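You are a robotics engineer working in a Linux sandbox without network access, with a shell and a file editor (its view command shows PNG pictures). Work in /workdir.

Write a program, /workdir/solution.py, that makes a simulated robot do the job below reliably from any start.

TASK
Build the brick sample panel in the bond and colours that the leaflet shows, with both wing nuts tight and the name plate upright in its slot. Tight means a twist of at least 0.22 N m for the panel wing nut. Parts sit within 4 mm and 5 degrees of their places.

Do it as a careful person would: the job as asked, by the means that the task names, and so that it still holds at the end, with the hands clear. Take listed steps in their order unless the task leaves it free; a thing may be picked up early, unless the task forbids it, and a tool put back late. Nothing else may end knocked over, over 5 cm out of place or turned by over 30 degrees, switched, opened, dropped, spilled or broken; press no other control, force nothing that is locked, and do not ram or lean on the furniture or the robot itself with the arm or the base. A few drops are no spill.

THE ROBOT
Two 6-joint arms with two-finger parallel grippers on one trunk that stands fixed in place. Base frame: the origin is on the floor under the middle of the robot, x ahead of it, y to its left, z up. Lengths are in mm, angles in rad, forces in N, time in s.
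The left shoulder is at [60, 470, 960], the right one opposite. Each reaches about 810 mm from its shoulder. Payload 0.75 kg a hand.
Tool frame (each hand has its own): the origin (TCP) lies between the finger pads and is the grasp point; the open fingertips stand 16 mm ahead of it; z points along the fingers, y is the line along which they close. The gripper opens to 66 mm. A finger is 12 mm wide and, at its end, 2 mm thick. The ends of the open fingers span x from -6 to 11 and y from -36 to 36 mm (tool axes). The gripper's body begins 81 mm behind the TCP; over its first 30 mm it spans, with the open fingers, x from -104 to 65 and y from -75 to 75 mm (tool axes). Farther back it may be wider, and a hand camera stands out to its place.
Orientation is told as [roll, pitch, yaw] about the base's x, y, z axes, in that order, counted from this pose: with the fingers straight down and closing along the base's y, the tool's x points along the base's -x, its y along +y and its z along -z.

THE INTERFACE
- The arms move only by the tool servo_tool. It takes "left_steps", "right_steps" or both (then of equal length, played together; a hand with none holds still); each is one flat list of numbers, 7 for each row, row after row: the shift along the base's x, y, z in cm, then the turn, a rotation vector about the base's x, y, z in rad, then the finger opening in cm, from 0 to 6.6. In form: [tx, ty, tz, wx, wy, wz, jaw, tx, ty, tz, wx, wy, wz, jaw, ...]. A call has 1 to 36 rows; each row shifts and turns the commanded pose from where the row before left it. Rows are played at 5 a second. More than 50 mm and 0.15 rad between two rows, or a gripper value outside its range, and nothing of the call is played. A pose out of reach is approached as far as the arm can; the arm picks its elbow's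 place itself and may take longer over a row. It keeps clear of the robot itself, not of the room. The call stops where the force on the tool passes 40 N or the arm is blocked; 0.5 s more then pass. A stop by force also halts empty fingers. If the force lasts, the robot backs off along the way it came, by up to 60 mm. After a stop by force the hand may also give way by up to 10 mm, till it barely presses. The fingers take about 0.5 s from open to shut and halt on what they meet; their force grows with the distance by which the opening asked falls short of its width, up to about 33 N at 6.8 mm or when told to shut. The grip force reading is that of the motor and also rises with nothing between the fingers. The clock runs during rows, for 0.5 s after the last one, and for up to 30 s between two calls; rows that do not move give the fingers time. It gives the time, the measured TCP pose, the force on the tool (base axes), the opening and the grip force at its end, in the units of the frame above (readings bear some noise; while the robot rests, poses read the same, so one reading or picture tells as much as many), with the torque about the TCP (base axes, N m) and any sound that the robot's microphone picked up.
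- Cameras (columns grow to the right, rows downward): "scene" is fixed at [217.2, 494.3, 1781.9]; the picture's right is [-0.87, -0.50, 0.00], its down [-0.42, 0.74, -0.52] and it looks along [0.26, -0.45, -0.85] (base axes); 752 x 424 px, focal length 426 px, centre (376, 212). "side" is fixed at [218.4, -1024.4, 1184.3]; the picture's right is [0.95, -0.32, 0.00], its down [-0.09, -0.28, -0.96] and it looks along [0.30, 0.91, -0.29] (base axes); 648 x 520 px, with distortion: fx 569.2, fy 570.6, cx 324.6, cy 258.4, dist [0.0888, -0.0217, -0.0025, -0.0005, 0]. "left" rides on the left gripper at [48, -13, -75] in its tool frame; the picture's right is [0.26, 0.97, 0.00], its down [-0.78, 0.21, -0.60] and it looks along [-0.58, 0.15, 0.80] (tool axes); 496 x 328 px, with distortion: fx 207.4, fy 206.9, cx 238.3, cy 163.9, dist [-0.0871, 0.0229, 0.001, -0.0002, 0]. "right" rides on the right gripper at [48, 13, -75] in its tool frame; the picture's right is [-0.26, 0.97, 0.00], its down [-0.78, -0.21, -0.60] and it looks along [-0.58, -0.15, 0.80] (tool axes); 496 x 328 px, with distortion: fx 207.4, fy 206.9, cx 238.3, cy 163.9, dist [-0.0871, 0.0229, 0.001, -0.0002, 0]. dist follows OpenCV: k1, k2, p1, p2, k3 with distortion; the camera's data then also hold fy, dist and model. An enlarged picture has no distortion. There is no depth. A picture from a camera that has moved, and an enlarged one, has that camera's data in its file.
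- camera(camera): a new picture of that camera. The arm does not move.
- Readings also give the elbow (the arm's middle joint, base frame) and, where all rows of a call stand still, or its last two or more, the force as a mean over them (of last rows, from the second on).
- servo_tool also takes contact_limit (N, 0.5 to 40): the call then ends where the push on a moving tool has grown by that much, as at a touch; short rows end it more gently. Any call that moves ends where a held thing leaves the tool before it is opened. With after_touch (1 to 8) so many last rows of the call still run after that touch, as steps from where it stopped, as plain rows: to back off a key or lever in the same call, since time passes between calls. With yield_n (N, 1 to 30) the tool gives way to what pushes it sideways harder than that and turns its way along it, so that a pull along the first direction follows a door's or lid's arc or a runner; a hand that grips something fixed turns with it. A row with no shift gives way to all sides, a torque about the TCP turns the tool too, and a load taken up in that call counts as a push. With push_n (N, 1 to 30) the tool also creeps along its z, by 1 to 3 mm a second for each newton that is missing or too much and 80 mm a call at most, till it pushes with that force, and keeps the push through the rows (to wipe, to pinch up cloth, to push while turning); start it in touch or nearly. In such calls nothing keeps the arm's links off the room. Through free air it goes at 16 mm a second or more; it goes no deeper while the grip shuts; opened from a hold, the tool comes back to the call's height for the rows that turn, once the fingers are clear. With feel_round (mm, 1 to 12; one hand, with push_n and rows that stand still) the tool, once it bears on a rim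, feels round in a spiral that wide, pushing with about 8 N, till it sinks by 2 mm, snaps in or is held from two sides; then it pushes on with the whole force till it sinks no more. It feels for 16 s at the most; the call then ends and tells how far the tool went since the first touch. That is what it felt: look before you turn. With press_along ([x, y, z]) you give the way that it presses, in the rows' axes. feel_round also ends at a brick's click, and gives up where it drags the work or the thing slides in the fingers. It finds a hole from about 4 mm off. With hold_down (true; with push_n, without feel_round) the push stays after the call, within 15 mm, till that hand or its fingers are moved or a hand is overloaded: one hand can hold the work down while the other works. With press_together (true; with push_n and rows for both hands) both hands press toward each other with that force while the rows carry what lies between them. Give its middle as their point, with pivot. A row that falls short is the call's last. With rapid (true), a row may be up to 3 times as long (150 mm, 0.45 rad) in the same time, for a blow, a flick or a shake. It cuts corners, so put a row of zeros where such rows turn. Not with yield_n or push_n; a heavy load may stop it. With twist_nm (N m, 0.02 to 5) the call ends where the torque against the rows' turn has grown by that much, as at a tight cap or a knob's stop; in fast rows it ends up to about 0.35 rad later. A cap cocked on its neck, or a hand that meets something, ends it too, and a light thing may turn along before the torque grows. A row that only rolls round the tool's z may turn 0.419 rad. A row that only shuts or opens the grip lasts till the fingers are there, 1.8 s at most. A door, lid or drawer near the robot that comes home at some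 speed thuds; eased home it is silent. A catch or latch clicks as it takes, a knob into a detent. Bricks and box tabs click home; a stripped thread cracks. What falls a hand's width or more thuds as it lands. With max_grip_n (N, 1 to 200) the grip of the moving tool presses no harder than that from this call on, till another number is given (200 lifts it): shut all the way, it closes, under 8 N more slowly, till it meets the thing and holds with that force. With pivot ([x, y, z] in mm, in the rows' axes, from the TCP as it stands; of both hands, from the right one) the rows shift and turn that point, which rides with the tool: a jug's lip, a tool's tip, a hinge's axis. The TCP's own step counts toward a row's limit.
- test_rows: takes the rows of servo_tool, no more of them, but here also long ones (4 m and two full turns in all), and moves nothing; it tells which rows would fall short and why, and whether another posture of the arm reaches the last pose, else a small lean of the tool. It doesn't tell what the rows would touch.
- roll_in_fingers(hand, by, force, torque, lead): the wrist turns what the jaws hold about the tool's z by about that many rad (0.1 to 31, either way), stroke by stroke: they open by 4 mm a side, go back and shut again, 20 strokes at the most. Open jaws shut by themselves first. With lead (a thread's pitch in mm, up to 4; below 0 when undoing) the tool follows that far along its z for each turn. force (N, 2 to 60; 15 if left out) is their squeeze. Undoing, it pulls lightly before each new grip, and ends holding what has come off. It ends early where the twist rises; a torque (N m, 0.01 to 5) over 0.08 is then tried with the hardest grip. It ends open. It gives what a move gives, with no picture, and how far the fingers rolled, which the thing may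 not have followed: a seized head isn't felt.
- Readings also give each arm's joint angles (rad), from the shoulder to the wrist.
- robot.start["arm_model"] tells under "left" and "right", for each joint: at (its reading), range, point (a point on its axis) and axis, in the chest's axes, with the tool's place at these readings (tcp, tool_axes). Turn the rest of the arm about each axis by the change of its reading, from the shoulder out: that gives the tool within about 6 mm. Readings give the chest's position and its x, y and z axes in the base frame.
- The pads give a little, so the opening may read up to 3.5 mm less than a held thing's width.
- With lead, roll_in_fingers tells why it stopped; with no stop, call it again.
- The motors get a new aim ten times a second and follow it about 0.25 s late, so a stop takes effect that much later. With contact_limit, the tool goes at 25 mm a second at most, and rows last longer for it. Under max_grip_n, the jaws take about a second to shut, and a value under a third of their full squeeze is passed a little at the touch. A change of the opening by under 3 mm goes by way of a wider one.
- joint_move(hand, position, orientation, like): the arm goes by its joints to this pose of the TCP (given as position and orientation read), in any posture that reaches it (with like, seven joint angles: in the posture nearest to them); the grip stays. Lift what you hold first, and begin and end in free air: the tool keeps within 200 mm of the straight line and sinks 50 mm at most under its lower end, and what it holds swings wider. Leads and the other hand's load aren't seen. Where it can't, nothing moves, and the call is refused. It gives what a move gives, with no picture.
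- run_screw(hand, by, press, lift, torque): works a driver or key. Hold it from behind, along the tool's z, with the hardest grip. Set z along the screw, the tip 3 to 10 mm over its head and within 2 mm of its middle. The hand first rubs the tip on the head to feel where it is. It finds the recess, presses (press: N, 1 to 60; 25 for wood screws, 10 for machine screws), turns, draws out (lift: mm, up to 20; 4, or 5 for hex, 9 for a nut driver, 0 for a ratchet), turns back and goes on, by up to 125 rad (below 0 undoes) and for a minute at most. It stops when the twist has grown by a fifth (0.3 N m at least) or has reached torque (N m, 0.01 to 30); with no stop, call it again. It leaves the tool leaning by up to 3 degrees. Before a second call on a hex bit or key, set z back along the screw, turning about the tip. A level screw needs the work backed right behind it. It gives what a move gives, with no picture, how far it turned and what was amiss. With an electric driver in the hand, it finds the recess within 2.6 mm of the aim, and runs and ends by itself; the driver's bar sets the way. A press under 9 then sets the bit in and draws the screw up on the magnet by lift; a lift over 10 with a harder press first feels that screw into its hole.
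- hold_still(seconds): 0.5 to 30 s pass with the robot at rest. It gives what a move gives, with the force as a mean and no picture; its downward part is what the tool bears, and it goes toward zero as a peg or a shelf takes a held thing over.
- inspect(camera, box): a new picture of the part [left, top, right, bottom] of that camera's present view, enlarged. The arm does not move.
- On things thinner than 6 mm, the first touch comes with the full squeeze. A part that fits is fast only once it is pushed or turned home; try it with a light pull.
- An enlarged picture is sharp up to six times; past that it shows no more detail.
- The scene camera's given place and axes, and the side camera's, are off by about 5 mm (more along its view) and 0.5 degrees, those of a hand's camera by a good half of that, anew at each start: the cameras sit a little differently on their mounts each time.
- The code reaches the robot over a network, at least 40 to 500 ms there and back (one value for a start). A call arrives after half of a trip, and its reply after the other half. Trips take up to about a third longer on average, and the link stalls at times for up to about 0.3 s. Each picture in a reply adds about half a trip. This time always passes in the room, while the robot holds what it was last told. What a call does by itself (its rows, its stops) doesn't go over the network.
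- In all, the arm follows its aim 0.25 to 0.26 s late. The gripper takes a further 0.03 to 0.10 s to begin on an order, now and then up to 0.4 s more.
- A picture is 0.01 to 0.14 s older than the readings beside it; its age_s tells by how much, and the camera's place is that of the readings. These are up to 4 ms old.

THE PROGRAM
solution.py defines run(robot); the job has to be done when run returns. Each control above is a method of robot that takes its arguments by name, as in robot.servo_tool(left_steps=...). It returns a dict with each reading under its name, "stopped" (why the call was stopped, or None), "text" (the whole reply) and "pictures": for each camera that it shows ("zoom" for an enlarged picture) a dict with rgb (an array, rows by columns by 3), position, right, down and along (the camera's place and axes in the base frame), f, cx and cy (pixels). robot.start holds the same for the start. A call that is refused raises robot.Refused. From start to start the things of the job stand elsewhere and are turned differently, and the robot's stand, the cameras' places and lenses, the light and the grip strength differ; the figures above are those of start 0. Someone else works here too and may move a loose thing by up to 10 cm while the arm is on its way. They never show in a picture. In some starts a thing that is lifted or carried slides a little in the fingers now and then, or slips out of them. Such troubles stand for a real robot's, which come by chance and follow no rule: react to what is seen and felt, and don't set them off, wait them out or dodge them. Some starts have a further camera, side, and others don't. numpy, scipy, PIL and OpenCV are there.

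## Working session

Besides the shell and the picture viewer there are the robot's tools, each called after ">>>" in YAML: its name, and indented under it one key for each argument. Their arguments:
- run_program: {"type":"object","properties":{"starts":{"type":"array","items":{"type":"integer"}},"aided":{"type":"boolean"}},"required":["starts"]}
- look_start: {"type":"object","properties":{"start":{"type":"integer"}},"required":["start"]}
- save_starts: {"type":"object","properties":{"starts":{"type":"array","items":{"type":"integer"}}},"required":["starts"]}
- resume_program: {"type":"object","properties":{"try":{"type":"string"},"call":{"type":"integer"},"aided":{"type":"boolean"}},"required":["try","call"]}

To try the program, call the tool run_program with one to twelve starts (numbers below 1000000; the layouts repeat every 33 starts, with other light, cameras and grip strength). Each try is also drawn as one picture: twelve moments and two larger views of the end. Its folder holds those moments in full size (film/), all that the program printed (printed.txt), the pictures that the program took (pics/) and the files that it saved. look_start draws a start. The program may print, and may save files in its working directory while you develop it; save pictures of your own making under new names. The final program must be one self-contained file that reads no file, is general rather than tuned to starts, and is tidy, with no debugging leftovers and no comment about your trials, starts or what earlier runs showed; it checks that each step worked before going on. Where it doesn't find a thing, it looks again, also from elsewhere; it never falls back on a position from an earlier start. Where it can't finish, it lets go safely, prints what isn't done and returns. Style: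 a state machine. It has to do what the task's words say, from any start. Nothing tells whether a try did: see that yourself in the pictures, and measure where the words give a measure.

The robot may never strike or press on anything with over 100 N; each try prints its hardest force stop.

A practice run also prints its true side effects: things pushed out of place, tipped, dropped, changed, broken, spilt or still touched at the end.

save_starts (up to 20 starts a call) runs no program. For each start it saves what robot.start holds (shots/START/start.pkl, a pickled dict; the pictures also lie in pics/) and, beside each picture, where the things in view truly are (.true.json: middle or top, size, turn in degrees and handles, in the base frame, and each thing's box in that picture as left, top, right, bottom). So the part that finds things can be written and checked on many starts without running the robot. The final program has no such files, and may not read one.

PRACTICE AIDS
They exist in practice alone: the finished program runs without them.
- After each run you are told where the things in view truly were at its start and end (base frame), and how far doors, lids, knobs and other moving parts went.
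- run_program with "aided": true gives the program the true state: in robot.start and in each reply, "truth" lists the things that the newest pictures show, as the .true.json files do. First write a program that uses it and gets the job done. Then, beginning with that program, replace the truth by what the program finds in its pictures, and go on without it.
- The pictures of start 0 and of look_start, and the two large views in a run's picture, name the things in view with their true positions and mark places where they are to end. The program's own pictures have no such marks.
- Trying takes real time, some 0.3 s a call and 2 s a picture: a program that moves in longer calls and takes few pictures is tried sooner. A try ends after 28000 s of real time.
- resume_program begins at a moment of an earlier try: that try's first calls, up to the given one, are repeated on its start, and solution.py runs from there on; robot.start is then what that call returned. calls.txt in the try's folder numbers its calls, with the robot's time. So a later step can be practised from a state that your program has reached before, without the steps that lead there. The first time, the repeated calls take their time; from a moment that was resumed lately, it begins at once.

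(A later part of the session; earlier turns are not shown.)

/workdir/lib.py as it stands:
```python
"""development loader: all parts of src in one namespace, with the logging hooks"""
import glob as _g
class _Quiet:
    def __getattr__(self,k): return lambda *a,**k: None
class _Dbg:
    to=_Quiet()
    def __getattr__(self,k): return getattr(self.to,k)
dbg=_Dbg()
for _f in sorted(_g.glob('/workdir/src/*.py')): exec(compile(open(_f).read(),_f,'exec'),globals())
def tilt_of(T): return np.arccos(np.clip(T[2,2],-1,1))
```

```bash
cd /workdir && ls && wc -l src/* && cat dev.py && cat sol_full.py && cat build.py
```

```text
__pycache__
build.py
clean.py
dev.py
ed.py
f1.txt
fork.py
fr.py
kp.py
lg
lib.py
mont.py
o1.txt
o2.txt
off.py
old
ov
p.prof
pics
rec.py
replay.py
rp.py
rr.py
rs.py
runs
shots
show.py
sol_full.py
sol_panel.py
solution.py
src
start0
t1.py
t10.py
t11.py
t12.py
t13.py
t14.py
t15.py
t16.py
t17.py
t2.py
t20.py
t21.py
t22.py
t23.py
t24.py
t25.py
t26.py
t27.py
t28.py
t29.py
t3.py
t30.py
t31.py
t32.py
t33.py
t34.py
t35.py
t4.py
t5.py
t6.py
t7.py
t8.py
t9.py
truths.py
v
    20 src/00_head.py
    69 src/10_geometry.py
   148 src/20_shapes.py
   144 src/30_vision.py
    53 src/35_search.py
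   141 src/40_world.py
   248 src/50_hand.py
    59 src/60_moves.py
    99 src/62_survey.py
   153 src/65_handling.py
    41 src/68_step.py
   124 src/70_slips.py
    76 src/72_rails.py
    67 src/74_plate.py
   116 src/76_nuts.py
    81 src/80_job.py
  1639 total
import lib,pickle,time,glob,json,os,traceback
from lib import *
np.set_printoptions(precision=2,suppress=True,linewidth=220)
def f1(a,n=1): return '['+' '.join(f'{v:.{n}f}' for v in np.ravel(a))+']'
class Log:
    def __init__(s,n=0,pics=True): s.f=open('log.txt','w'); s.n=n; s.k=0; s.rec=[]; s.truth=None; s.t=0; s.pics=pics; s.t0=time.time(); s.pic=None; s.w=None
    def say(s,*a): print(f'#{s.n} {s.t:.0f}s',*[f1(x) if isinstance(x,np.ndarray) else round(x,2) if isinstance(x,float) else x for x in a],file=s.f,flush=True)
    def called(s,w,c,a,r):
        s.n+=1; s.t=r.get('time',s.t); s.w=w
        if r.get('truth'): s.truth=r['truth']
        for p in r.get('pictures',{}).values(): s.pic=p
        extra=[l for l in r['text'].split('\n') if not l.startswith(('time','left_','right_','chest','pictures','truth','left joints','right joints','taken','stops so')) and 'an f, cx' not in l]
        if extra: s.say('TEXT',str(extra)[:260])
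    def keep(s,w,name,view,tag=''):
        d=dict(view=view.__dict__|{'rgb':view.rgb.astype(np.uint8)},cam=name,tag=tag,eye=w.cameras[name].pose,scene=[(b.kind,b.pose) for b in w.bodies()],truth=s.truth,
            r={a:b for a,b in w.readings.items() if a not in('pictures','text','arm_model','truth')},n=s.n,load={h:w.hands[h].load for h in SIDE})
        pickle.dump(d,open(f'shot{s.k:03d}.pkl','wb')); s.k+=1; return s.k-1
    def fitted(s,n,size): s.fit=n,size
    def learnt(s,w,name,view,start,quality):
        n,size=getattr(s,'fit',(0,0))
        k=s.keep(w,name,view); now=w.mean; B=[w.hands[h] for h in SIDE if h==name]+[t for t in w.things if t.parent in w.hands.values()]
        after=[b.pose for b in B]; w.mean=start; before=[b.pose for b in B]; w.mean=now
        s.say('look',k,name,f'q{quality:.2f} n{n} x{size:.1f}',*[f"{getattr(b,'kind','hand')}{f1(difference(a,c)[:3])}{f1(difference(a,c)[3:]/DEG)}"+(f' m{b.match:.2f}' if getattr(b,'match',None) is not None else '') for b,a,c in zip(B,before,after)])
    def played(s,h,start,qs,direction,touch,why):
        s.rec.append(dict(h=h.name,start=start,goal=qs[-1],q=h.q,aim=h.aim,d=direction,touch=touch,why=why,load=h.load,n=len(qs),F=h.reading('force'),M=h.reading('wrist_torque'),lag=h.lag.copy()))
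    def snap(s,w,name,at=None,span=None,tag=''): s.say('snap',s.keep(w,name,w.picture(name,None if at is None else np.array(at,float),span),tag),name,tag)
    def state(s,h,tag=''): s.say(tag,h.name,h.pose[:3,3],'q',f1(h.q,2),'F',f1(h.reading('force')),'M',f1(h.reading('wrist_torque'),2),'gap',h.gap,h.reading('gripper_force'))
    def true(s,thing,tag=''):
        c=apply(thing.pose,(thing.shape.low+thing.shape.high)/2); name={'full':'brick slip','half':'half brick slip','rail':'joint rail','plate':'name plate','nut':'panel wing nut'}[thing.kind.split()[0]]
        t=min([t for t in s.truth or [] if t['name']==name],key=lambda t:norm(t['centre']-c),default=None)
        s.say(tag,thing.kind,'est',c,f'yaw {yaw_of(thing.pose)/DEG:.1f} tilt {tilt_of(thing.pose)/DEG:.1f}',*(('| true',f1(t['centre'],0),wrap(t['yaw']+90,180),t['tilt']) if t and norm(t['centre']-c)<120 else ()))
    def mark(s,obj,tag=''):
        w=getattr(obj,'world',obj); keep=w.robot,w.readings; w.robot=None; w.readings={a:b for a,b in w.readings.items() if a!='pictures'}
        pickle.dump(obj,open(f'state{s.n:04d}.pkl','wb')); w.robot,w.readings=keep; s.say('MARK',tag,f'real {time.time()-s.t0:.0f}s')
    def rated(s,*a): pass
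    def trouble(s,job): s.say('TROUBLE',traceback.format_exc()[-700:])
    def close(s): pickle.dump(s.rec,open('rec.pkl','wb'))
def restore(robot,run,n):
    obj=pickle.load(open(glob.glob(f'/workdir/runs/{run}*/state{n:04d}.pkl')[0],'rb')); w=getattr(obj,'world',obj); w.robot=robot
    if 'left_position' in robot.start: w.readings=robot.start
    dbg.to.n=n; return obj
def session(robot,f):
    dbg.to=Log(); dbg.to.truth=robot.start.get('truth')
    try: f(robot)
    except Exception: dbg.say(traceback.format_exc()[-900:]); dbg.to.w and dbg.mark(dbg.to.w,'crash')
    finally: dbg.close()
def populate(w,truth,doubt=1.0):
    pl=[t for t in truth if t['name']=='name plate'][0]['centre']; B=place(pl[0]-20,pl[1]-335,740)
    w.base=w.add('base',B,lying(0.3,0.03)); w.table.parent,w.table.offset=w.base,np.eye(4); w.add('leaflet',place(35,-290,0),lying(15,2),w.base); rank={}
    for t in sorted(truth,key=lambda t:t['centre'][0]):
        T=place(*t['centre'][:2],740,wrap(np.radians(t['yaw']+90),np.pi)); left=t['centre'][1]>0; d=lying(0.4*doubt,0.35*doubt)
        if t['name']=='brick slip':
            k=rank[left]=rank.get(left,-1)+1; w.add('full '+(['buff','brown','brown'],['brown','red','brown'])[left][k],T,d)
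        if t['name']=='half brick slip': w.add('half '+('red' if left else 'buff'),T,d)
        if t['name']=='joint rail': w.add('rail',T,d)
        if t['name']=='name plate': w.add('plate',frame(p=HOLDER_FLOOR*EZ),doubt_of((0.4,0.7,0.2),(0.1,2,0.4)),w.add('holder',T,d))
        if t['name']=='panel wing nut': w.add('nut',T,d)
def begin(robot):
    w=World(robot); populate(w,robot.start['truth'])
    for h in w.hands.values(): w.learn(h.name,w.lenses[h.name],h.fingers)
    for n in w.lenses: w.learn(n,w.lenses[n])
    for h in w.hands.values(): h.take_over()
    return w,w.hands['left'],w.hands['right']
def last(k=-1): return sorted(glob.glob('/workdir/runs/*'))[k]
def rundir(run): return last() if run=='-' else glob.glob(f'/workdir/runs/{run}*')[0]
def load(run,i):
    d=pickle.load(open(f'{rundir(run)}/shot{i:03d}.pkl','rb')); v=View.__new__(View); v.__dict__.update(d['view']); v.rgb=v.rgb.astype(np.float32); d['view']=v; return d
def draw(view,eye,scene,scale=1.5,edges=True,gain=1,black=False):
    im=cv2.resize(np.clip(view.rgb[:,:,::-1]*gain,0,255).astype(np.uint8),None,fx=scale,fy=scale,interpolation=cv2.INTER_CUBIC if scale>1 else cv2.INTER_AREA)
    if edges:
        p=Pieces(view,eye,scene,range(len(scene)))
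        if len(p):
            for n,h,k in zip(p.middle,p.half,matches(*p.steps(4,3))):
                a,b=[tuple((((view.pixel(n+s*h*0.6)+0.5)*scale-0.5)*16).astype(int)) for s in (-1,1)]
                cv2.line(im,a,b,(0,255,0) if k>0.25 else (255,0,255),1,cv2.LINE_AA,4)
    if black:
        px=np.mgrid[2:view.size[0]:6,2:view.size[1]:6].reshape(2,-1).T; k=cast(scene,eye[:3,3],view.rays(eye,px))[1]
        for kind,col in (('black',(0,128,255)),('paper',(255,128,0))):
            for q in px[k==PAINT[kind]]: cv2.circle(im,tuple((q*scale).astype(int)),1,col,-1)
    return im
class Fake:
    """offline robot that only has a start"""
    def __init__(s,n): s.start=pickle.load(open(f'/workdir/shots/{n}/start.pkl','rb')); s.truth=[]; seen=set(); [ (s.truth.append(t),seen.add(str(t['centre']))) for f in sorted(glob.glob(f'/workdir/shots/{n}/pics/*.true.json')) for t in json.load(open(f))['things'] if str(t['centre']) not in seen]

def offline(quiet=False):
    """no robot: the joints go where they are told, and what is believed is true"""
    class Off(Log):
        def __init__(s): s.n=0; s.t=0; s.truth=None; s.rec=[]; s.w=None; s.looks=0
        def say(s,*a):
            if not quiet: print(f'{s.t:.0f}s',*[f1(x) if isinstance(x,np.ndarray) else round(x,2) if isinstance(x,float) else x for x in a])
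        def mark(s,*a): pass
        def snap(s,*a,**k): pass
        def true(s,*a): pass
        def state(s,*a): pass
        def trouble(s,job): print(traceback.format_exc()[-700:])
        def close(s): pass
    dbg.to=Off()
    def send(h,aims,jaws,**o):
        r=h.world.readings=dict(h.world.readings); dbg.to.t+=0.7+0.2*len(h.rows(aims,jaws)); r['time']+=1; h.aim,h.jaw=aims[-1],jaws[-1]; gap=h.jaw; dbg.to.w=h.world
        for t in h.world.things:
            if t.kind.split()[0] in MASS:
                T=inverse(t.pose)@h.pose; line=apply(T,FINGERTIP-4*EZ+np.arange(-35,35,0.25)[:,None]*EY)
                inside=((line>t.shape.low)&(line<t.shape.high)).all(1)
                if inside[90:190].any(): gap=max(gap,inside.sum()/4,20 if t.kind[:4]=='half' else 0)
        r[h.name+'_finger_gap']=gap
    def play(h,qs,jaw=None,touch=False,**o):
        aims=list(qs); h.aim=h.q; h.world.readings=dict(h.world.readings); h.world.readings[h.name+'_joint angles']=np.insert(qs[-1],2,0)
        return send(h,aims,np.broadcast_to(h.jaw if jaw is None else jaw,len(qs)))
    def learn(w,*a,**k):
        dbg.to.looks+=1
        for t in w.things: t.match=0.7
        return 0.7
    def locate(w,thing,poses,doubt,views): thing.match=0.7
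    lib.hue_of=lambda *a:None
    World.locate=locate
    Hand.come_to_rest=lambda h:None
    Hand.send,Hand.play,Hand.take_over,World.learn,World.picture=send,play,lambda h:None,learn,lambda *a,**k:None
def fake_world(n):
    r=Fake(n); w=World(r); populate(w,r.truth); return w,w.hands['left'],w.hands['right']

def ld(run,i):
    d=pickle.load(open(f'/workdir/runs/{run}/shot{i:03d}.pkl','rb')); v=View.__new__(View); v.__dict__.update(d['view']); v.rgb=v.rgb.astype(np.float32); d['view']=v; return d
import sys; sys.path.insert(0,'/workdir')
from dev import *
def run(robot): session(robot,test)
def test(robot): Job(robot).run()
"""src/*.py -> one formatted file without the logging hooks.  build.py [out]"""
import ast,glob,io,re,sys,textwrap,tokenize,collections
W=120; P=ast._Precedence
class Strip(ast.NodeTransformer):
    def visit_Expr(s,n):
        v=n.value
        if isinstance(v,ast.Constant): v.value=' '.join(v.value.split())
        return None if isinstance(v,ast.Call) and isinstance(v.func,ast.Attribute) and getattr(v.func.value,'id','')=='dbg' else n
def names(n): return {ast.unparse(x) for x in ast.walk(n) if isinstance(x,(ast.Name,ast.Attribute))}
def split_assign(n):
    if isinstance(n,ast.Assign) and len(n.targets)==1 and isinstance(n.targets[0],ast.Tuple) and isinstance(n.value,ast.Tuple):
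        T,V=n.targets[0].elts,n.value.elts
        if len(T)==len(V) and not any(isinstance(x,ast.Starred) for x in T+V) and all(isinstance(t,ast.Name) or len(T)<3 or not any(isinstance(c,ast.Call) for v in V for c in ast.walk(v)) for t in T):
            if all(isinstance(t,ast.Name) or not any(isinstance(c,ast.Call) for v in V[i+1:] for c in ast.walk(v)) for i,t in enumerate(T)) and not any(ast.unparse(t) in names(v) for i,t in enumerate(T) for v in V[i+1:]):
                return [ast.copy_location(ast.Assign([t],v),n) for t,v in zip(T,V)]
    return [n]
def tidy(node,depth=0):
    for field in ('body','orelse','finalbody','handlers'):
        body=getattr(node,field,None)
        if isinstance(body,list):
            new=[]
            for n in body:
                tidy(n,depth+1); new+=split_assign(n) if isinstance(n,ast.Assign) and (depth==0 or len(ast.unparse(n))+4*depth>96) else [n]
            setattr(node,field,new)
class U(ast._Unparser):
    def visit_Return(s,n):
        if n.value: s.set_precedence(P.TUPLE,n.value)
        super().visit_Return(n)
    def visit_Assign(s,n):
        if isinstance(n.targets[0],ast.Tuple): s.set_precedence(P.TUPLE,n.value)
        super().visit_Assign(n)
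    def visit_Call(s,n):
        if len(n.args)==1 and isinstance(n.args[0],ast.GeneratorExp) and not n.keywords:
            s.set_precedence(P.ATOM,n.func); s.traverse(n.func); s.traverse(n.args[0])
        else: super().visit_Call(n)
    def visit_BoolOp(s,n):
        op=s.boolops[n.op.__class__.__name__]; pr=s.boolop_precedence[op]
        with s.require_parens(pr,n):
            def one(v): s.set_precedence(P.NOT,v); s.traverse(v)
            s.interleave(lambda:s.write(f' {op} '),one,n.values)
def tokens(text):
    out=[]; skip=0
    for t in tokenize.generate_tokens(io.StringIO('('+text+')').readline):
        if t.type==tokenize.FSTRING_START:
            skip+=1
            if skip==1: a=t.start[1]-1
        elif t.type==tokenize.FSTRING_END:
            skip-=1
            if skip==0: out.append(('str',a,t.end[1]-1))
        elif not skip and t.string.strip(): out.append((t.string,t.start[1]-1,t.end[1]-1))
    return out[1:-1]
def scan(text):
    """top-level break points by priority, and top-level bracket pairs"""
    d=0; breaks=collections.defaultdict(list); pairs=[]; toks=tokens(text); comp=False; lam=False; loop=False
    for i,(t,a,b) in enumerate(toks):
        if t in '([{' :
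            if d==0: o=a
            d+=1
        elif t in ')]}':
            d-=1
            if d==0: pairs.append((o,a))
        elif d==0:
            spaced=text[a-1:a]==' ' and text[b:b+1]==' '
            if t=='lambda': lam=True
            elif t==':' and lam: lam=False
            elif lam: pass
            elif t=='for': comp=loop=True; breaks[0].append(a)
            elif t=='in' and loop: loop=False
            elif t=='if' and comp: breaks[0].append(a)
            elif t==',' and not loop: breaks[1].append(b)
            elif t=='else': breaks[2].append(a)
            elif t=='if': breaks[2.5].append(a)
            elif t=='or': breaks[3].append(a)
            elif t=='and': breaks[4].append(a)
            elif t in ('<','>','<=','>=','==','!=') : breaks[5].append(a)
            elif t in ('|','&') and spaced: breaks[6].append(a)
            elif t in ('+','-') and spaced: breaks[7].append(a)
            elif t in ('*','/','@') and spaced: breaks[8].append(a)
    return breaks,pairs
def packed(text,ind):
    """the inside of a bracket"""
    if ind+len(text)<=W: return [' '*ind+text]
    breaks,_=scan(text.rstrip(','))
    if not breaks: return opened(text,ind)
    cuts=[0]+breaks[min(breaks)]+[len(text)]; lines=[]; cur=''
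    for a,b in zip(cuts,cuts[1:]):
        if cur and ind+len((cur+text[a:b]).strip())>W: lines.append(cur.strip()); cur=''
        cur+=text[a:b]
    lines.append(cur.strip())
    return sum(([' '*ind+l] if ind+len(l)<=W else packed(l,ind) if len(lines)>1 and scan(l.rstrip(','))[0] and not l.startswith(('for ','if ','else ','or ','and ')) else opened(l,ind) for l in lines),[])
def opened(text,ind):
    _,pairs=scan(text); best=None
    for a,b in pairs:
        if b>a+1 and ind+a+1<=W and ind+len(text)-b<=W:
            lines=[' '*ind+text[:a+1]]+packed(text[a+1:b],ind+4)+[' '*ind+text[b:]]; key=(max(map(len,lines))>W,len(lines),a-b)
            if best is None or key<best[0]: best=key,lines
    return best[1] if best else [' '*ind+text]
def fold(line):
    if len(line)<=W: return [line]
    text=line.lstrip(); ind=len(line)-len(text)
    if text.startswith('"""'): return textwrap.wrap(text,W,initial_indent=' '*ind,subsequent_indent=' '*ind)
    options=[opened(text,ind)]; m=re.match(r'(return|if|elif|while) ',text); start=m.end() if m else None
    if start is None:
        d=0
        for t,a,b in tokens(text):
            d+=(t in '([{')-(t in ')]}')
            if d==0 and t in ('=','+=','-=','&=','*='): start=b+1
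    if start and not text.startswith(('def ','for ')):
        tail=':' if text.endswith(':') else ''; body=text[start:len(text)-len(tail)]; breaks=scan(body)[0]
        if breaks: options.insert(0 if min(breaks)<5 else 1,[' '*ind+text[:start]+'(']+packed(body,ind+4)+[' '*ind+')'+tail])
    return min(options,key=lambda lines:(max(map(len,lines))>W,len(lines)-1.5*(lines is options[0])))
def build():
    out=[]; whole=[]
    for f in sorted(glob.glob('/workdir/src/*.py')):
        src=open(f).read(); tree=Strip().visit(ast.parse(src)); tidy(tree); whole+=tree.body
        head=' '.join(l[2:] for l in src.split('\n') if l.startswith('# ')); last=None
        if head: out+=['','']+textwrap.wrap(head,W,initial_indent='# ',subsequent_indent='# ')+['']
        for n in tree.body:
            big=isinstance(n,(ast.FunctionDef,ast.ClassDef))
            if isinstance(n,ast.Expr): out+=src[:src.index('"""',3)+3].split('\n')+['']; continue
            if big or last: out+=['','']
            if isinstance(n,ast.Import) and n.names[0].name=='cv2': out.append('')
            lines=U().visit(n).strip('\n').split('\n'); nested=[]
            for i,l in enumerate(lines):
                ind=len(l)-len(l.lstrip())
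                if l and nested and ind<=nested[-1]:
                    while nested and ind<=nested[-1]: nested.pop()
                    if out[-1]: out.append('')
                if l.lstrip().startswith('def '): nested.append(ind)
                if not l and lines[i-1].endswith(':'): continue
                out+=fold(l)
            last=big
    text=re.sub(r'\n{4,}','\n\n\n','\n'.join(out))+'\n'
    def plain(t):
        for n in ast.walk(t):
            if isinstance(n,ast.Expr) and isinstance(n.value,ast.Constant): n.value.value=' '.join(n.value.value.split())
        return ast.dump(t)
    assert plain(ast.parse(text))==plain(ast.Module(whole,[])),'changed'
    assert 'dbg' not in text
    tree=ast.parse(text); used=collections.Counter(n.id if isinstance(n,ast.Name) else n.attr for n in ast.walk(tree) if isinstance(n,(ast.Name,ast.Attribute)) and isinstance(n.ctx,ast.Load))
    for n in ast.walk(tree):
        if isinstance(n,(ast.FunctionDef,ast.ClassDef)) and not used[n.name] and n.name[:2]!='__': print('unused',n.name)
        if isinstance(n,(ast.Name,ast.Attribute)) and isinstance(n.ctx,ast.Store) and not used[k:=getattr(n,'id',None) or n.attr] and k!='_': print('unused',k)
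        if isinstance(n,ast.FunctionDef):
            load={x.id for x in ast.walk(n) if isinstance(x,ast.Name) and isinstance(x.ctx,ast.Load)}
            for k in {x.id for x in ast.walk(n) if isinstance(x,ast.Name) and isinstance(x.ctx,ast.Store)}|{a.arg for a in n.args.args}:
                if k not in load|{'_','self'}: print('unused in',n.name,k)
    print(len(text.split('\n')),'lines; too long:',[i+1 for i,l in enumerate(text.split('\n')) if len(l)>W])
    return text
if __name__=='__main__': open(sys.argv[1] if len(sys.argv)>1 else '/workdir/clean.py','w').write(build())
```

```bash
cd /workdir && python3 - <<'E'
s=open('dev.py').read()
s=s.replace("    lib.hue_of=lambda *a:None\n","    lib.hue_of=lambda *a:None\n    lib.resize=lambda *a:False\n")
open('dev.py','w').write(s)
E
cat t17.py; cat lib.py; (time OMP_NUM_THREADS=1 timeout 400 python3 t17.py 4) 2>&1 | tail -20
```

```text
from dev import *
import sys,io,contextlib
offline(True)
def spin(s):
    s.hand.play(s.arc(SWING)); s.hand.play(s.arc(-SWING)); s.part.put(s.seat(),doubt_of(0.2,0.2),s.world.base); return False
def tighten(s): s.hand.play(s.arc(-SWING)); return True
NutStep.spin,NutStep.tighten=spin,tighten
said=[]
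dbg.to.say=lambda *a: said.append(a)
for n in map(int,sys.argv[1:]):
    t0=time.time(); dbg.to.t=0; dbg.to.looks=0; said.clear()
    r=Fake(n); r.Refused=KeyError; job=Job(r); w=job.world; populate(w,r.truth)
    if len(loose(w,['nut']))<2: w.add('nut',place(672,292,740,0.6) if n%2 else place(530,450,740,-0.6),lying(1,1))
    Job.survey=lambda j:j.choose; Job.start=lambda j:j.choose
    print('=====',n,dict(missing(w)),w.base.pose[:2,3]); job.run()
    print(f'sim {dbg.to.t:.0f} looks {dbg.to.looks} cpu {time.time()-t0:.0f} picks',sum(a[0]=='pick' for a in said),[a[1] for a in said if a[0]=='pick' and (a[1]=='DRAW' or a[-1]>4)],flush=True)
"""development loader: all parts of src in one namespace, with the logging hooks"""
import glob as _g
class _Quiet:
    def __getattr__(self,k): return lambda *a,**k: None
class _Dbg:
    to=_Quiet()
    def __getattr__(self,k): return getattr(self.to,k)
dbg=_Dbg()
for _f in sorted(_g.glob('/workdir/src/*.py')): exec(compile(open(_f).read(),_f,'exec'),globals())
def tilt_of(T): return np.arccos(np.clip(T[2,2],-1,1))
===== 4 {} [670. -60.]
sim 634 looks 192 cpu 54 picks 21 ['half red', 'DRAW', 'plate']

real	0m56.387s
user	0m51.552s
sys	0m4.226s
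```

```bash
cd /workdir && cat src/00_head.py src/40_world.py src/80_job.py src/68_step.py
```

```text
"""Builds the brick sample panel: four courses of slips between joint rails, the name plate and two wing nuts.

One Kalman filter holds the errors of both arms, of the cameras and of every part's pose; each picture is matched
against the edges of simple solid models and corrects all of them at once. The job itself is the state machine Job.
Lengths are in mm and angles in rad. Poses are 4 x 4 matrices. A part's frame has y along its length and z up,
with the origin in the middle of its underside.
"""
import collections
import functools
import itertools
import math

import cv2
import numpy as np
from scipy.ndimage import gaussian_filter1d
from scipy.optimize import differential_evolution
from scipy.sparse.csgraph import dijkstra
from scipy.spatial import ConvexHull
from scipy.spatial.distance import cdist
from scipy.spatial.transform import Rotation
# What is known about the room
Fit=collections.namedtuple('Fit','quality weight mean cov matches')
class Trouble(Exception):
    """A step did not work out."""

class Body:
    """A thing or a camera at an uncertain pose in its parent's frame, or in the base frame if it has no parent."""
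    def __init__(self,world,kind,offset,doubt=None,parent=None):
        self.world,self.kind,self.offset,self.parent=world,kind,offset,parent
        self.slot=None if doubt is None else world.reserve(doubt); self.match=None
    @property
    def shape(self): return shape_of(self.kind)
    @property
    def local(self):
        if self.slot is None: return self.offset
        error=self.world.mean[self.slot]; return self.offset@frame(rotation(error[3:]),error[:3])
    @property
    def pose(self): return self.local if self.parent is None else self.parent.pose@self.local
    def jacobian(self):
        J=np.zeros((6,len(self.world.mean))) if self.parent is None else self.parent.jacobian()
        if self.slot is not None: J[:,self.slot]=adjoint(self.pose)
        return J
    def put(self,pose,doubt,parent=None):
        """Takes the thing to be at this pose in the base frame, and to ride with parent from now on."""
        self.parent,self.offset=parent,pose if parent is None else inverse(parent.pose)@pose
        self.world.forget(self.slot,0,doubt)
    def loosen(self,doubt): self.world.forget(self.slot,1,doubt)

def doubt_of(shift,turn):
    """Standard deviations along and about a body's own axes, given in mm and degrees."""
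    return np.r_[np.broadcast_to(shift,3),np.broadcast_to(turn,3)*DEG]
def lying(shift,turn,pose=np.eye(4)):
    """The doubt of a thing that rests on the table."""
    R=np.abs(pose[:3,:3].T@rz(yaw_of(pose))); return doubt_of(R@(shift,shift,0.15),R@(0.1,0.03,turn))

class World:
    """The robot's last readings and a Kalman filter over the errors of the arms, the cameras and the things."""
    def __init__(self,robot):
        self.robot,self.readings,self.thuds,self.missed=robot,robot.start,0,[]
        self.mean,self.cov,self.first_doubts,self.things=np.zeros(0),np.zeros((0,0)),np.zeros(0),[]
        self.lenses={name:View(picture) for name,picture in robot.start['pictures'].items()}
        self.add('platform',np.eye(4),None); self.table,self.base=self.add('table',place(645,0,TABLE_Z),None),None
        self.hands={name:Hand(self,name) for name in SIDE}
        self.cameras={name:self.hands[name].camera if name in SIDE else Body(self,'camera',lens.told,doubt_of((5,5,8),0.5)) for name,lens in self.lenses.items()}
    def call(self,control,**arguments):
        reply=getattr(self.robot,control)(**arguments)
        if 'left_position' in reply: self.readings=reply
        self.thuds+='thud' in reply['text']
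        dbg.called(self,control,arguments,reply)
        return reply
    def reserve(self,doubt):
        slot=slice(len(self.mean),len(self.mean)+len(doubt))
        self.mean,self.cov=np.pad(self.mean,(0,len(doubt))),np.pad(self.cov,(0,len(doubt)))
        self.forget(slot,0,doubt); self.first_doubts=np.r_[self.first_doubts,doubt]
        return slot
    def forget(self,slot,keep,doubt):
        self.mean[slot]*=keep; self.cov[slot]*=keep; self.cov[:,slot]*=keep; self.cov[slot,slot]+=np.diag(np.square(doubt))
    def add(self,kind,pose,doubt,parent=None):
        self.things.append(Body(self,kind,pose,doubt,parent)); return self.things[-1]
    def add_seen(self,kind,pose,name,view):
        """Adds a thing that was found on the table in a picture; its place errs as that camera's does."""
        thing=self.add(kind,pose,lying(2,min(8,120/shape_of(kind).high[1]),pose)); camera=self.cameras[name]
        response=Pieces(view,camera.pose,[(thing.shape,pose)],[0]).response(); free=np.kron(np.eye(2),pose[:3,:3].T)[:,[0,1,5]]
        carry=np.eye(len(self.mean)); carry[thing.slot]+=free@np.linalg.lstsq(response@adjoint(pose)@free,response@camera.jacobian(),rcond=1e-4)[0]
        self.cov=carry@self.cov@carry.T
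        return thing
    def bodies(self): return self.things+[part for hand in self.hands.values() for part in hand.parts()]
    def scene(self): return [(body.shape,body.pose) for body in self.bodies()]
    def picture(self,name,at=None,span=None):
        """A camera's picture; given a point and a span in mm, it is enlarged to about that much around the point."""
        lens,eye=self.lenses[name],self.cameras[name].pose
        zoom=1 if at is None else min(6,lens.size[1]*norm(at-eye[:3,3])/lens.f[1]/span)
        if zoom<1.2: return View(self.call('camera',camera=name)['pictures'][name])
        half=lens.size/zoom/2; middle=np.clip(lens.project(eye,at),half,lens.size-half)
        return View(self.call('inspect',camera=name,box=[int(v) for v in np.r_[middle-half,middle+half]])['pictures']['zoom'])
    def mosaic(self,corners,grain):
        """The scene camera's view of the space within these corners, pieced together from enlarged pictures, at grain mm a pixel."""
        lens,eye=self.lenses['scene'],self.cameras['scene'].pose; pixels=lens.project(eye,corners)
        low,high=np.clip([pixels.min(0),pixels.max(0)],0,lens.size).astype(int)
        zoom=np.clip(norm(np.mean(corners,0)-eye[:3,3])/lens.f[1]/grain,1,6); tile=(lens.size/zoom).astype(int)
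        whole=View(dict(self.robot.start['pictures']['scene'],dist=None,rgb=np.zeros((*((high-low)*zoom).astype(int)[::-1],3)),
            f=lens.f[0]*zoom,fy=lens.f[0]*zoom,cx=(lens.centre[0]+0.5-low[0])*zoom,cy=(lens.centre[1]+0.5-low[1])*zoom))
        for corner in itertools.product(*(range(a,b,size-4) for a,b,size in zip(low,high,tile))):
            corner=np.clip(np.array(corner)-2,0,lens.size-tile)
            part=View(self.call('inspect',camera='scene',box=[int(v) for v in np.r_[corner,corner+tile]])['pictures']['zoom'])
            scale=whole.f/part.f; warp=np.column_stack([np.diag(scale),whole.centre-scale*part.centre])
            cv2.warpAffine(part.rgb,warp,whole.size.tolist(),whole.rgb,cv2.INTER_LINEAR,cv2.BORDER_TRANSPARENT)
        return whole
    def look(self,name,at=None,span=None):
        view=self.picture(name,at,span); self.learn(name,view); return view
    def align(self,camera,view,wanted,cov):
        """Fits the errors, which have this covariance about the filter's mean, to a picture; the filter stays as it is."""
        bodies,start,root=self.bodies(),self.mean,np.linalg.cholesky(cov+1e-13*np.eye(len(cov))); x=np.zeros(len(start))
        for widths in (None,[2,1.5,1.2,1,0.8],[1.2,0.9,0.7,0.7]):
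            pieces=Pieces(view,camera.pose,self.scene(),wanted)
            if len(pieces)<6:
                self.mean=start
                return Fit(0.,0.,start,cov,{})
            response,J,eye=pieces.response(),np.zeros((len(pieces),len(x))),camera.jacobian()
            for i in set(pieces.owner): J[pieces.owner==i]=response[pieces.owner==i]@((bodies[i].jacobian()-eye)@root)
            if widths is None:
                spread=np.percentile(norm(J),90); at,merit=pieces.steps(int(np.clip(2.5*spread+3,6,50)),8)
                main=np.linalg.svd(J,full_matrices=False)[2][:18]
                step=fit(J@main.T,at,merit,pieces.weight,np.zeros(len(main)),[2.5,2.5,2,2,1.6,1.3,1],20 if spread>2.5 else 4)[0]@main
            else:
                at,merit=pieces.steps(6,3); step,information=fit(J,at,merit,pieces.weight,-x,widths)
            x=x+step; self.mean=start+root@x
        match=matches(at,merit,J@step); cov=root@np.linalg.solve(information,root.T); mean,self.mean=self.mean,start
        own={i:pieces.owner==i for i in set(pieces.owner) if (pieces.owner==i).sum()>=6}; dbg.fitted(len(pieces),norm(x))
        return Fit(np.average(match,weights=pieces.weight),pieces.weight.sum(),mean,(cov+cov.T)/2,{bodies[i]:np.average(match[mask],weights=pieces.weight[mask]) for i,mask in own.items()})
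    def learn(self,name,view,only=None,least_quality=0.25):
        """Corrects the filter by a picture and notes in each thing's match how well it lies on the picture's edges.
        If the picture fits clearly better with renewed doubt about the camera and its arm, the filter had been too sure."""
        camera,start=self.cameras[name],self.mean
        for hand in self.hands.values(): hand.drift()
        for thing in self.things:
            if thing.slot is not None: thing.loosen(doubt_of(0.05,0.01))
        wanted=[i for i,body in enumerate(self.bodies()) if (body in only if only else not body.kind.startswith('finger') or body.parent.free())]
        best=self.align(camera,view,wanted,self.cov)
        if not only and best.weight and best.quality<0.6:
            other=self.align(camera,view,wanted,self.cov+np.diag(np.square(0.3*self.first_doubts*camera.jacobian().any(0))))
            if other.quality>best.quality+0.02+3/best.weight: dbg.say('REOPENED',name,best.quality,other.quality); best=other
        if best.quality>=least_quality: self.mean,self.cov=best.mean,best.cov
        for thing in self.things: thing.match=best.matches.get(thing) if best.quality>=least_quality else None
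        dbg.learnt(self,name,view,start,best.quality)
        return best.quality
    def locate(self,thing,poses,doubt,views):
        """Takes a thing to be near that pose which the pictures, given by their cameras' names, bear out best; the first is its own."""
        number,scene,scores=self.things.index(thing),self.scene(),[]
        for pose in poses:
            scene[number]=thing.shape,pose
            scores.append(sum(agreement(view,self.cameras[name].pose,scene,number,doubt)[0] for name,view in views.items()))
        if max(scores)>scores[0]+1.5: thing.put(poses[np.argmax(scores)],doubt,thing.parent); dbg.say('RELOCATED',np.argmax(scores),np.array(scores))
        else: thing.loosen(doubt)
        seen=[]
        for name,view in views.items(): self.learn(name,view); seen.append(thing.match or 0)
        thing.match=max(seen); dbg.say('located',thing.kind,np.array(seen)*10)
    def obstacles(self,ignore,berth=0.):
        """The planes of the solids of all things but these; the parts that are built in count as larger by the berth."""
        def planes(thing): return thing.shape.bounds@inverse(thing.pose)-[0,0,0,berth*(thing.parent is self.base and thing is not self.table)]
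        return np.vstack([planes(thing) for thing in self.things if thing not in ignore]).astype(np.float32)
# The job as a state machine
def panel_steps(world):
    for course,kinds in enumerate(COURSES):
        slips=[SlipStep(world,course,number) for number in range(len(kinds))]
        yield from slips+[RailStep(world,course,slips)]

class Job:
    """Each state is a method that returns the next state. A trouble in any state leads to recover."""
    def __init__(self,robot):
        self.world=world=World(robot); self.troubles=0
        self.steps=[*panel_steps(world),PlateStep(world),NutStep(world,'right'),NutStep(world,'left')]
    @property
    def step(self): return self.steps[0]
    def run(self):
        state=self.start
        while state is not None:
            try: dbg.say('STATE',state.__name__,self.steps and self.step.name); state=state()
            except (Trouble,self.world.robot.Refused) as trouble:
                print(f'Trouble: {trouble}'); dbg.trouble(self); state=self.after_trouble(state)
        for step in self.steps: print(f'Not done: {step.name}')
    def after_trouble(self,state):
        if state in (self.give_up,self.finish): return self.finish if state==self.give_up else None
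        self.troubles+=1; self.step.troubles+=1
        return self.recover if self.step.troubles<=4 and self.troubles<=12 else self.give_up
    def start(self):
        for hand in self.world.hands.values():
            self.world.learn(hand.name,self.world.lenses[hand.name],hand.fingers); hand.take_over()
        return self.survey
    def survey(self):
        survey(self.world)
        return self.choose
    def choose(self):
        if not self.steps: return self.finish
        part=self.step.part
        if part not in self.world.things: return self.review if self.step.below else self.fetch
        return self.check if part.parent is self.world.base else self.fit if part.parent is self.step.hand else self.fetch
    def review(self):
        """Before a rail goes on, looks whether its slips still stand, and takes up again the step of one that does not."""
        self.world.look('scene',*self.step.focus()); dbg.say('review',*[step.part.match for step in self.step.below])
        doubtful=[step for step in self.step.below if step.part.match is not None and step.part.match<0.18]
        self.step.below=[]; self.steps[:0]=doubtful
        return self.choose
    def fetch(self):
        self.step.fetch()
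        return self.fit
    def fit(self):
        self.step.fit()
        return self.check
    def check(self):
        if not self.step.check():
            if self.step.mends<2: return self.mend
            if not self.step.passable(): return self.give_up
        self.steps.pop(0); dbg.mark(self.world)
        return self.choose
    def mend(self):
        self.step.mends+=1; self.step.mend()
        return self.check
    def recover(self):
        """Keeps a part that is still held for fitting, for another try; else clears the hands and looks over the table."""
        for hand in self.world.hands.values(): drop_lost(hand); relieve(hand)
        step=self.step
        if step.part is not None and step.part.parent in (step.hand,self.world.base) and step.part in self.world.things: return self.choose
        for hand in self.world.hands.values(): clear(hand)
        return self.survey
    def give_up(self):
        for hand in self.world.hands.values(): drop_lost(hand); relieve(hand); clear(hand)
        return self.finish
    def finish(self):
        for hand in self.world.hands.values(): hand.travel(home(hand))
        return None

def drop_lost(hand):
    """Forgets a thing that has left the fingers."""
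    if has_lost(hand): hand.world.things.remove(hand.held); hand.load=0.; hand.grip(10)
def clear(hand):
    """Leaves a hand empty, a little back from where it was and with its wrist bent the usual way."""
    if hand.held is not None: set_aside(hand,lambda spot:True)
    elif hand.jaw==0 and hand.gap>1.5: hand.grip(hand.gap+14)
    if hand.clearance()(hand.q)<10: hand.move(back(hand.pose,40),step=15,touch=True)
    bend_wrist(hand,1,None)
def run(robot): Job(robot).run()
# What all steps of the job have in common
class Step:
    """A part is fetched, fitted and checked; one that does not sit right is mended."""
    def __init__(self,world,kind,name):
        self.world,self.kind,self.name=world,kind,name
        self.hand=self.part=None; self.mends=self.troubles=0; self.below,self.thuds=[],np.inf
    def stock(self):
        things=loose(self.world,[self.kind])
        if not things: raise Trouble(f'no {self.kind} is found')
        return things
    def look(self):
        """Looks at the part's place with the other hand's camera, enlarged, and with the own; the better match counts."""
        self.world.look(self.hand.other.name,*self.focus()); match=self.part.match or 0
        self.world.look(self.hand.name); self.part.match=max(match,self.part.match or 0)
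    def look_again(self):
        """Looks at the fitted part from another side."""
        watcher,middle=self.hand.other,self.focus()[0]
        watcher.travel(viewpoint(watcher,middle,middle+[-200,70*watcher.side,90],[]),0)
        self.part.loosen(doubt_of(3,(2,8,2))); self.look()
    def find(self):
        """Looks for the fitted part. One that is not seen near its place, or only faintly after a thud, is forgotten."""
        least_match=0.5 if self.world.thuds>self.thuds else 0.3
        self.look(); dbg.true(self.part,'fitted'); dbg.say('rel',self.misfit()[0],self.misfit()[1]/DEG,self.part.match)
        if self.part.match<least_match or not self.sits(*self.misfit()): self.look_again(); dbg.say('rel again',self.misfit()[0],self.misfit()[1]/DEG,self.part.match)
        if self.part.match<least_match: self.forget()
    def check(self):
        self.find()
        return self.sits(*self.misfit())
    def sits(self,shift,turn): return norm(shift)<3.5 and norm(turn)<4*DEG
    def forget(self):
        self.world.things.remove(self.part)
        raise Trouble(f'{self.name} is not in its place')
    def misfit(self):
        """How far the middle of the part is from its place, and how far the part is turned."""
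        seat=self.seat(); turn=difference(seat,self.part.pose)[3:]
        return middle_of(self.part)-apply(seat,self.part.shape.middle),turn
    def passable(self):
        """Whether the part is within the job's limits, though it did not pass the stricter check."""
        shift,turn=self.misfit()
        return norm(shift)<4.5 and norm(turn)<5.5*DEG
    def mend(self): """Without a remedy of its own, a step is only checked again."""
```

```bash
cd /workdir && cp sol_full.py solution.py
```

```text
(no output)
```

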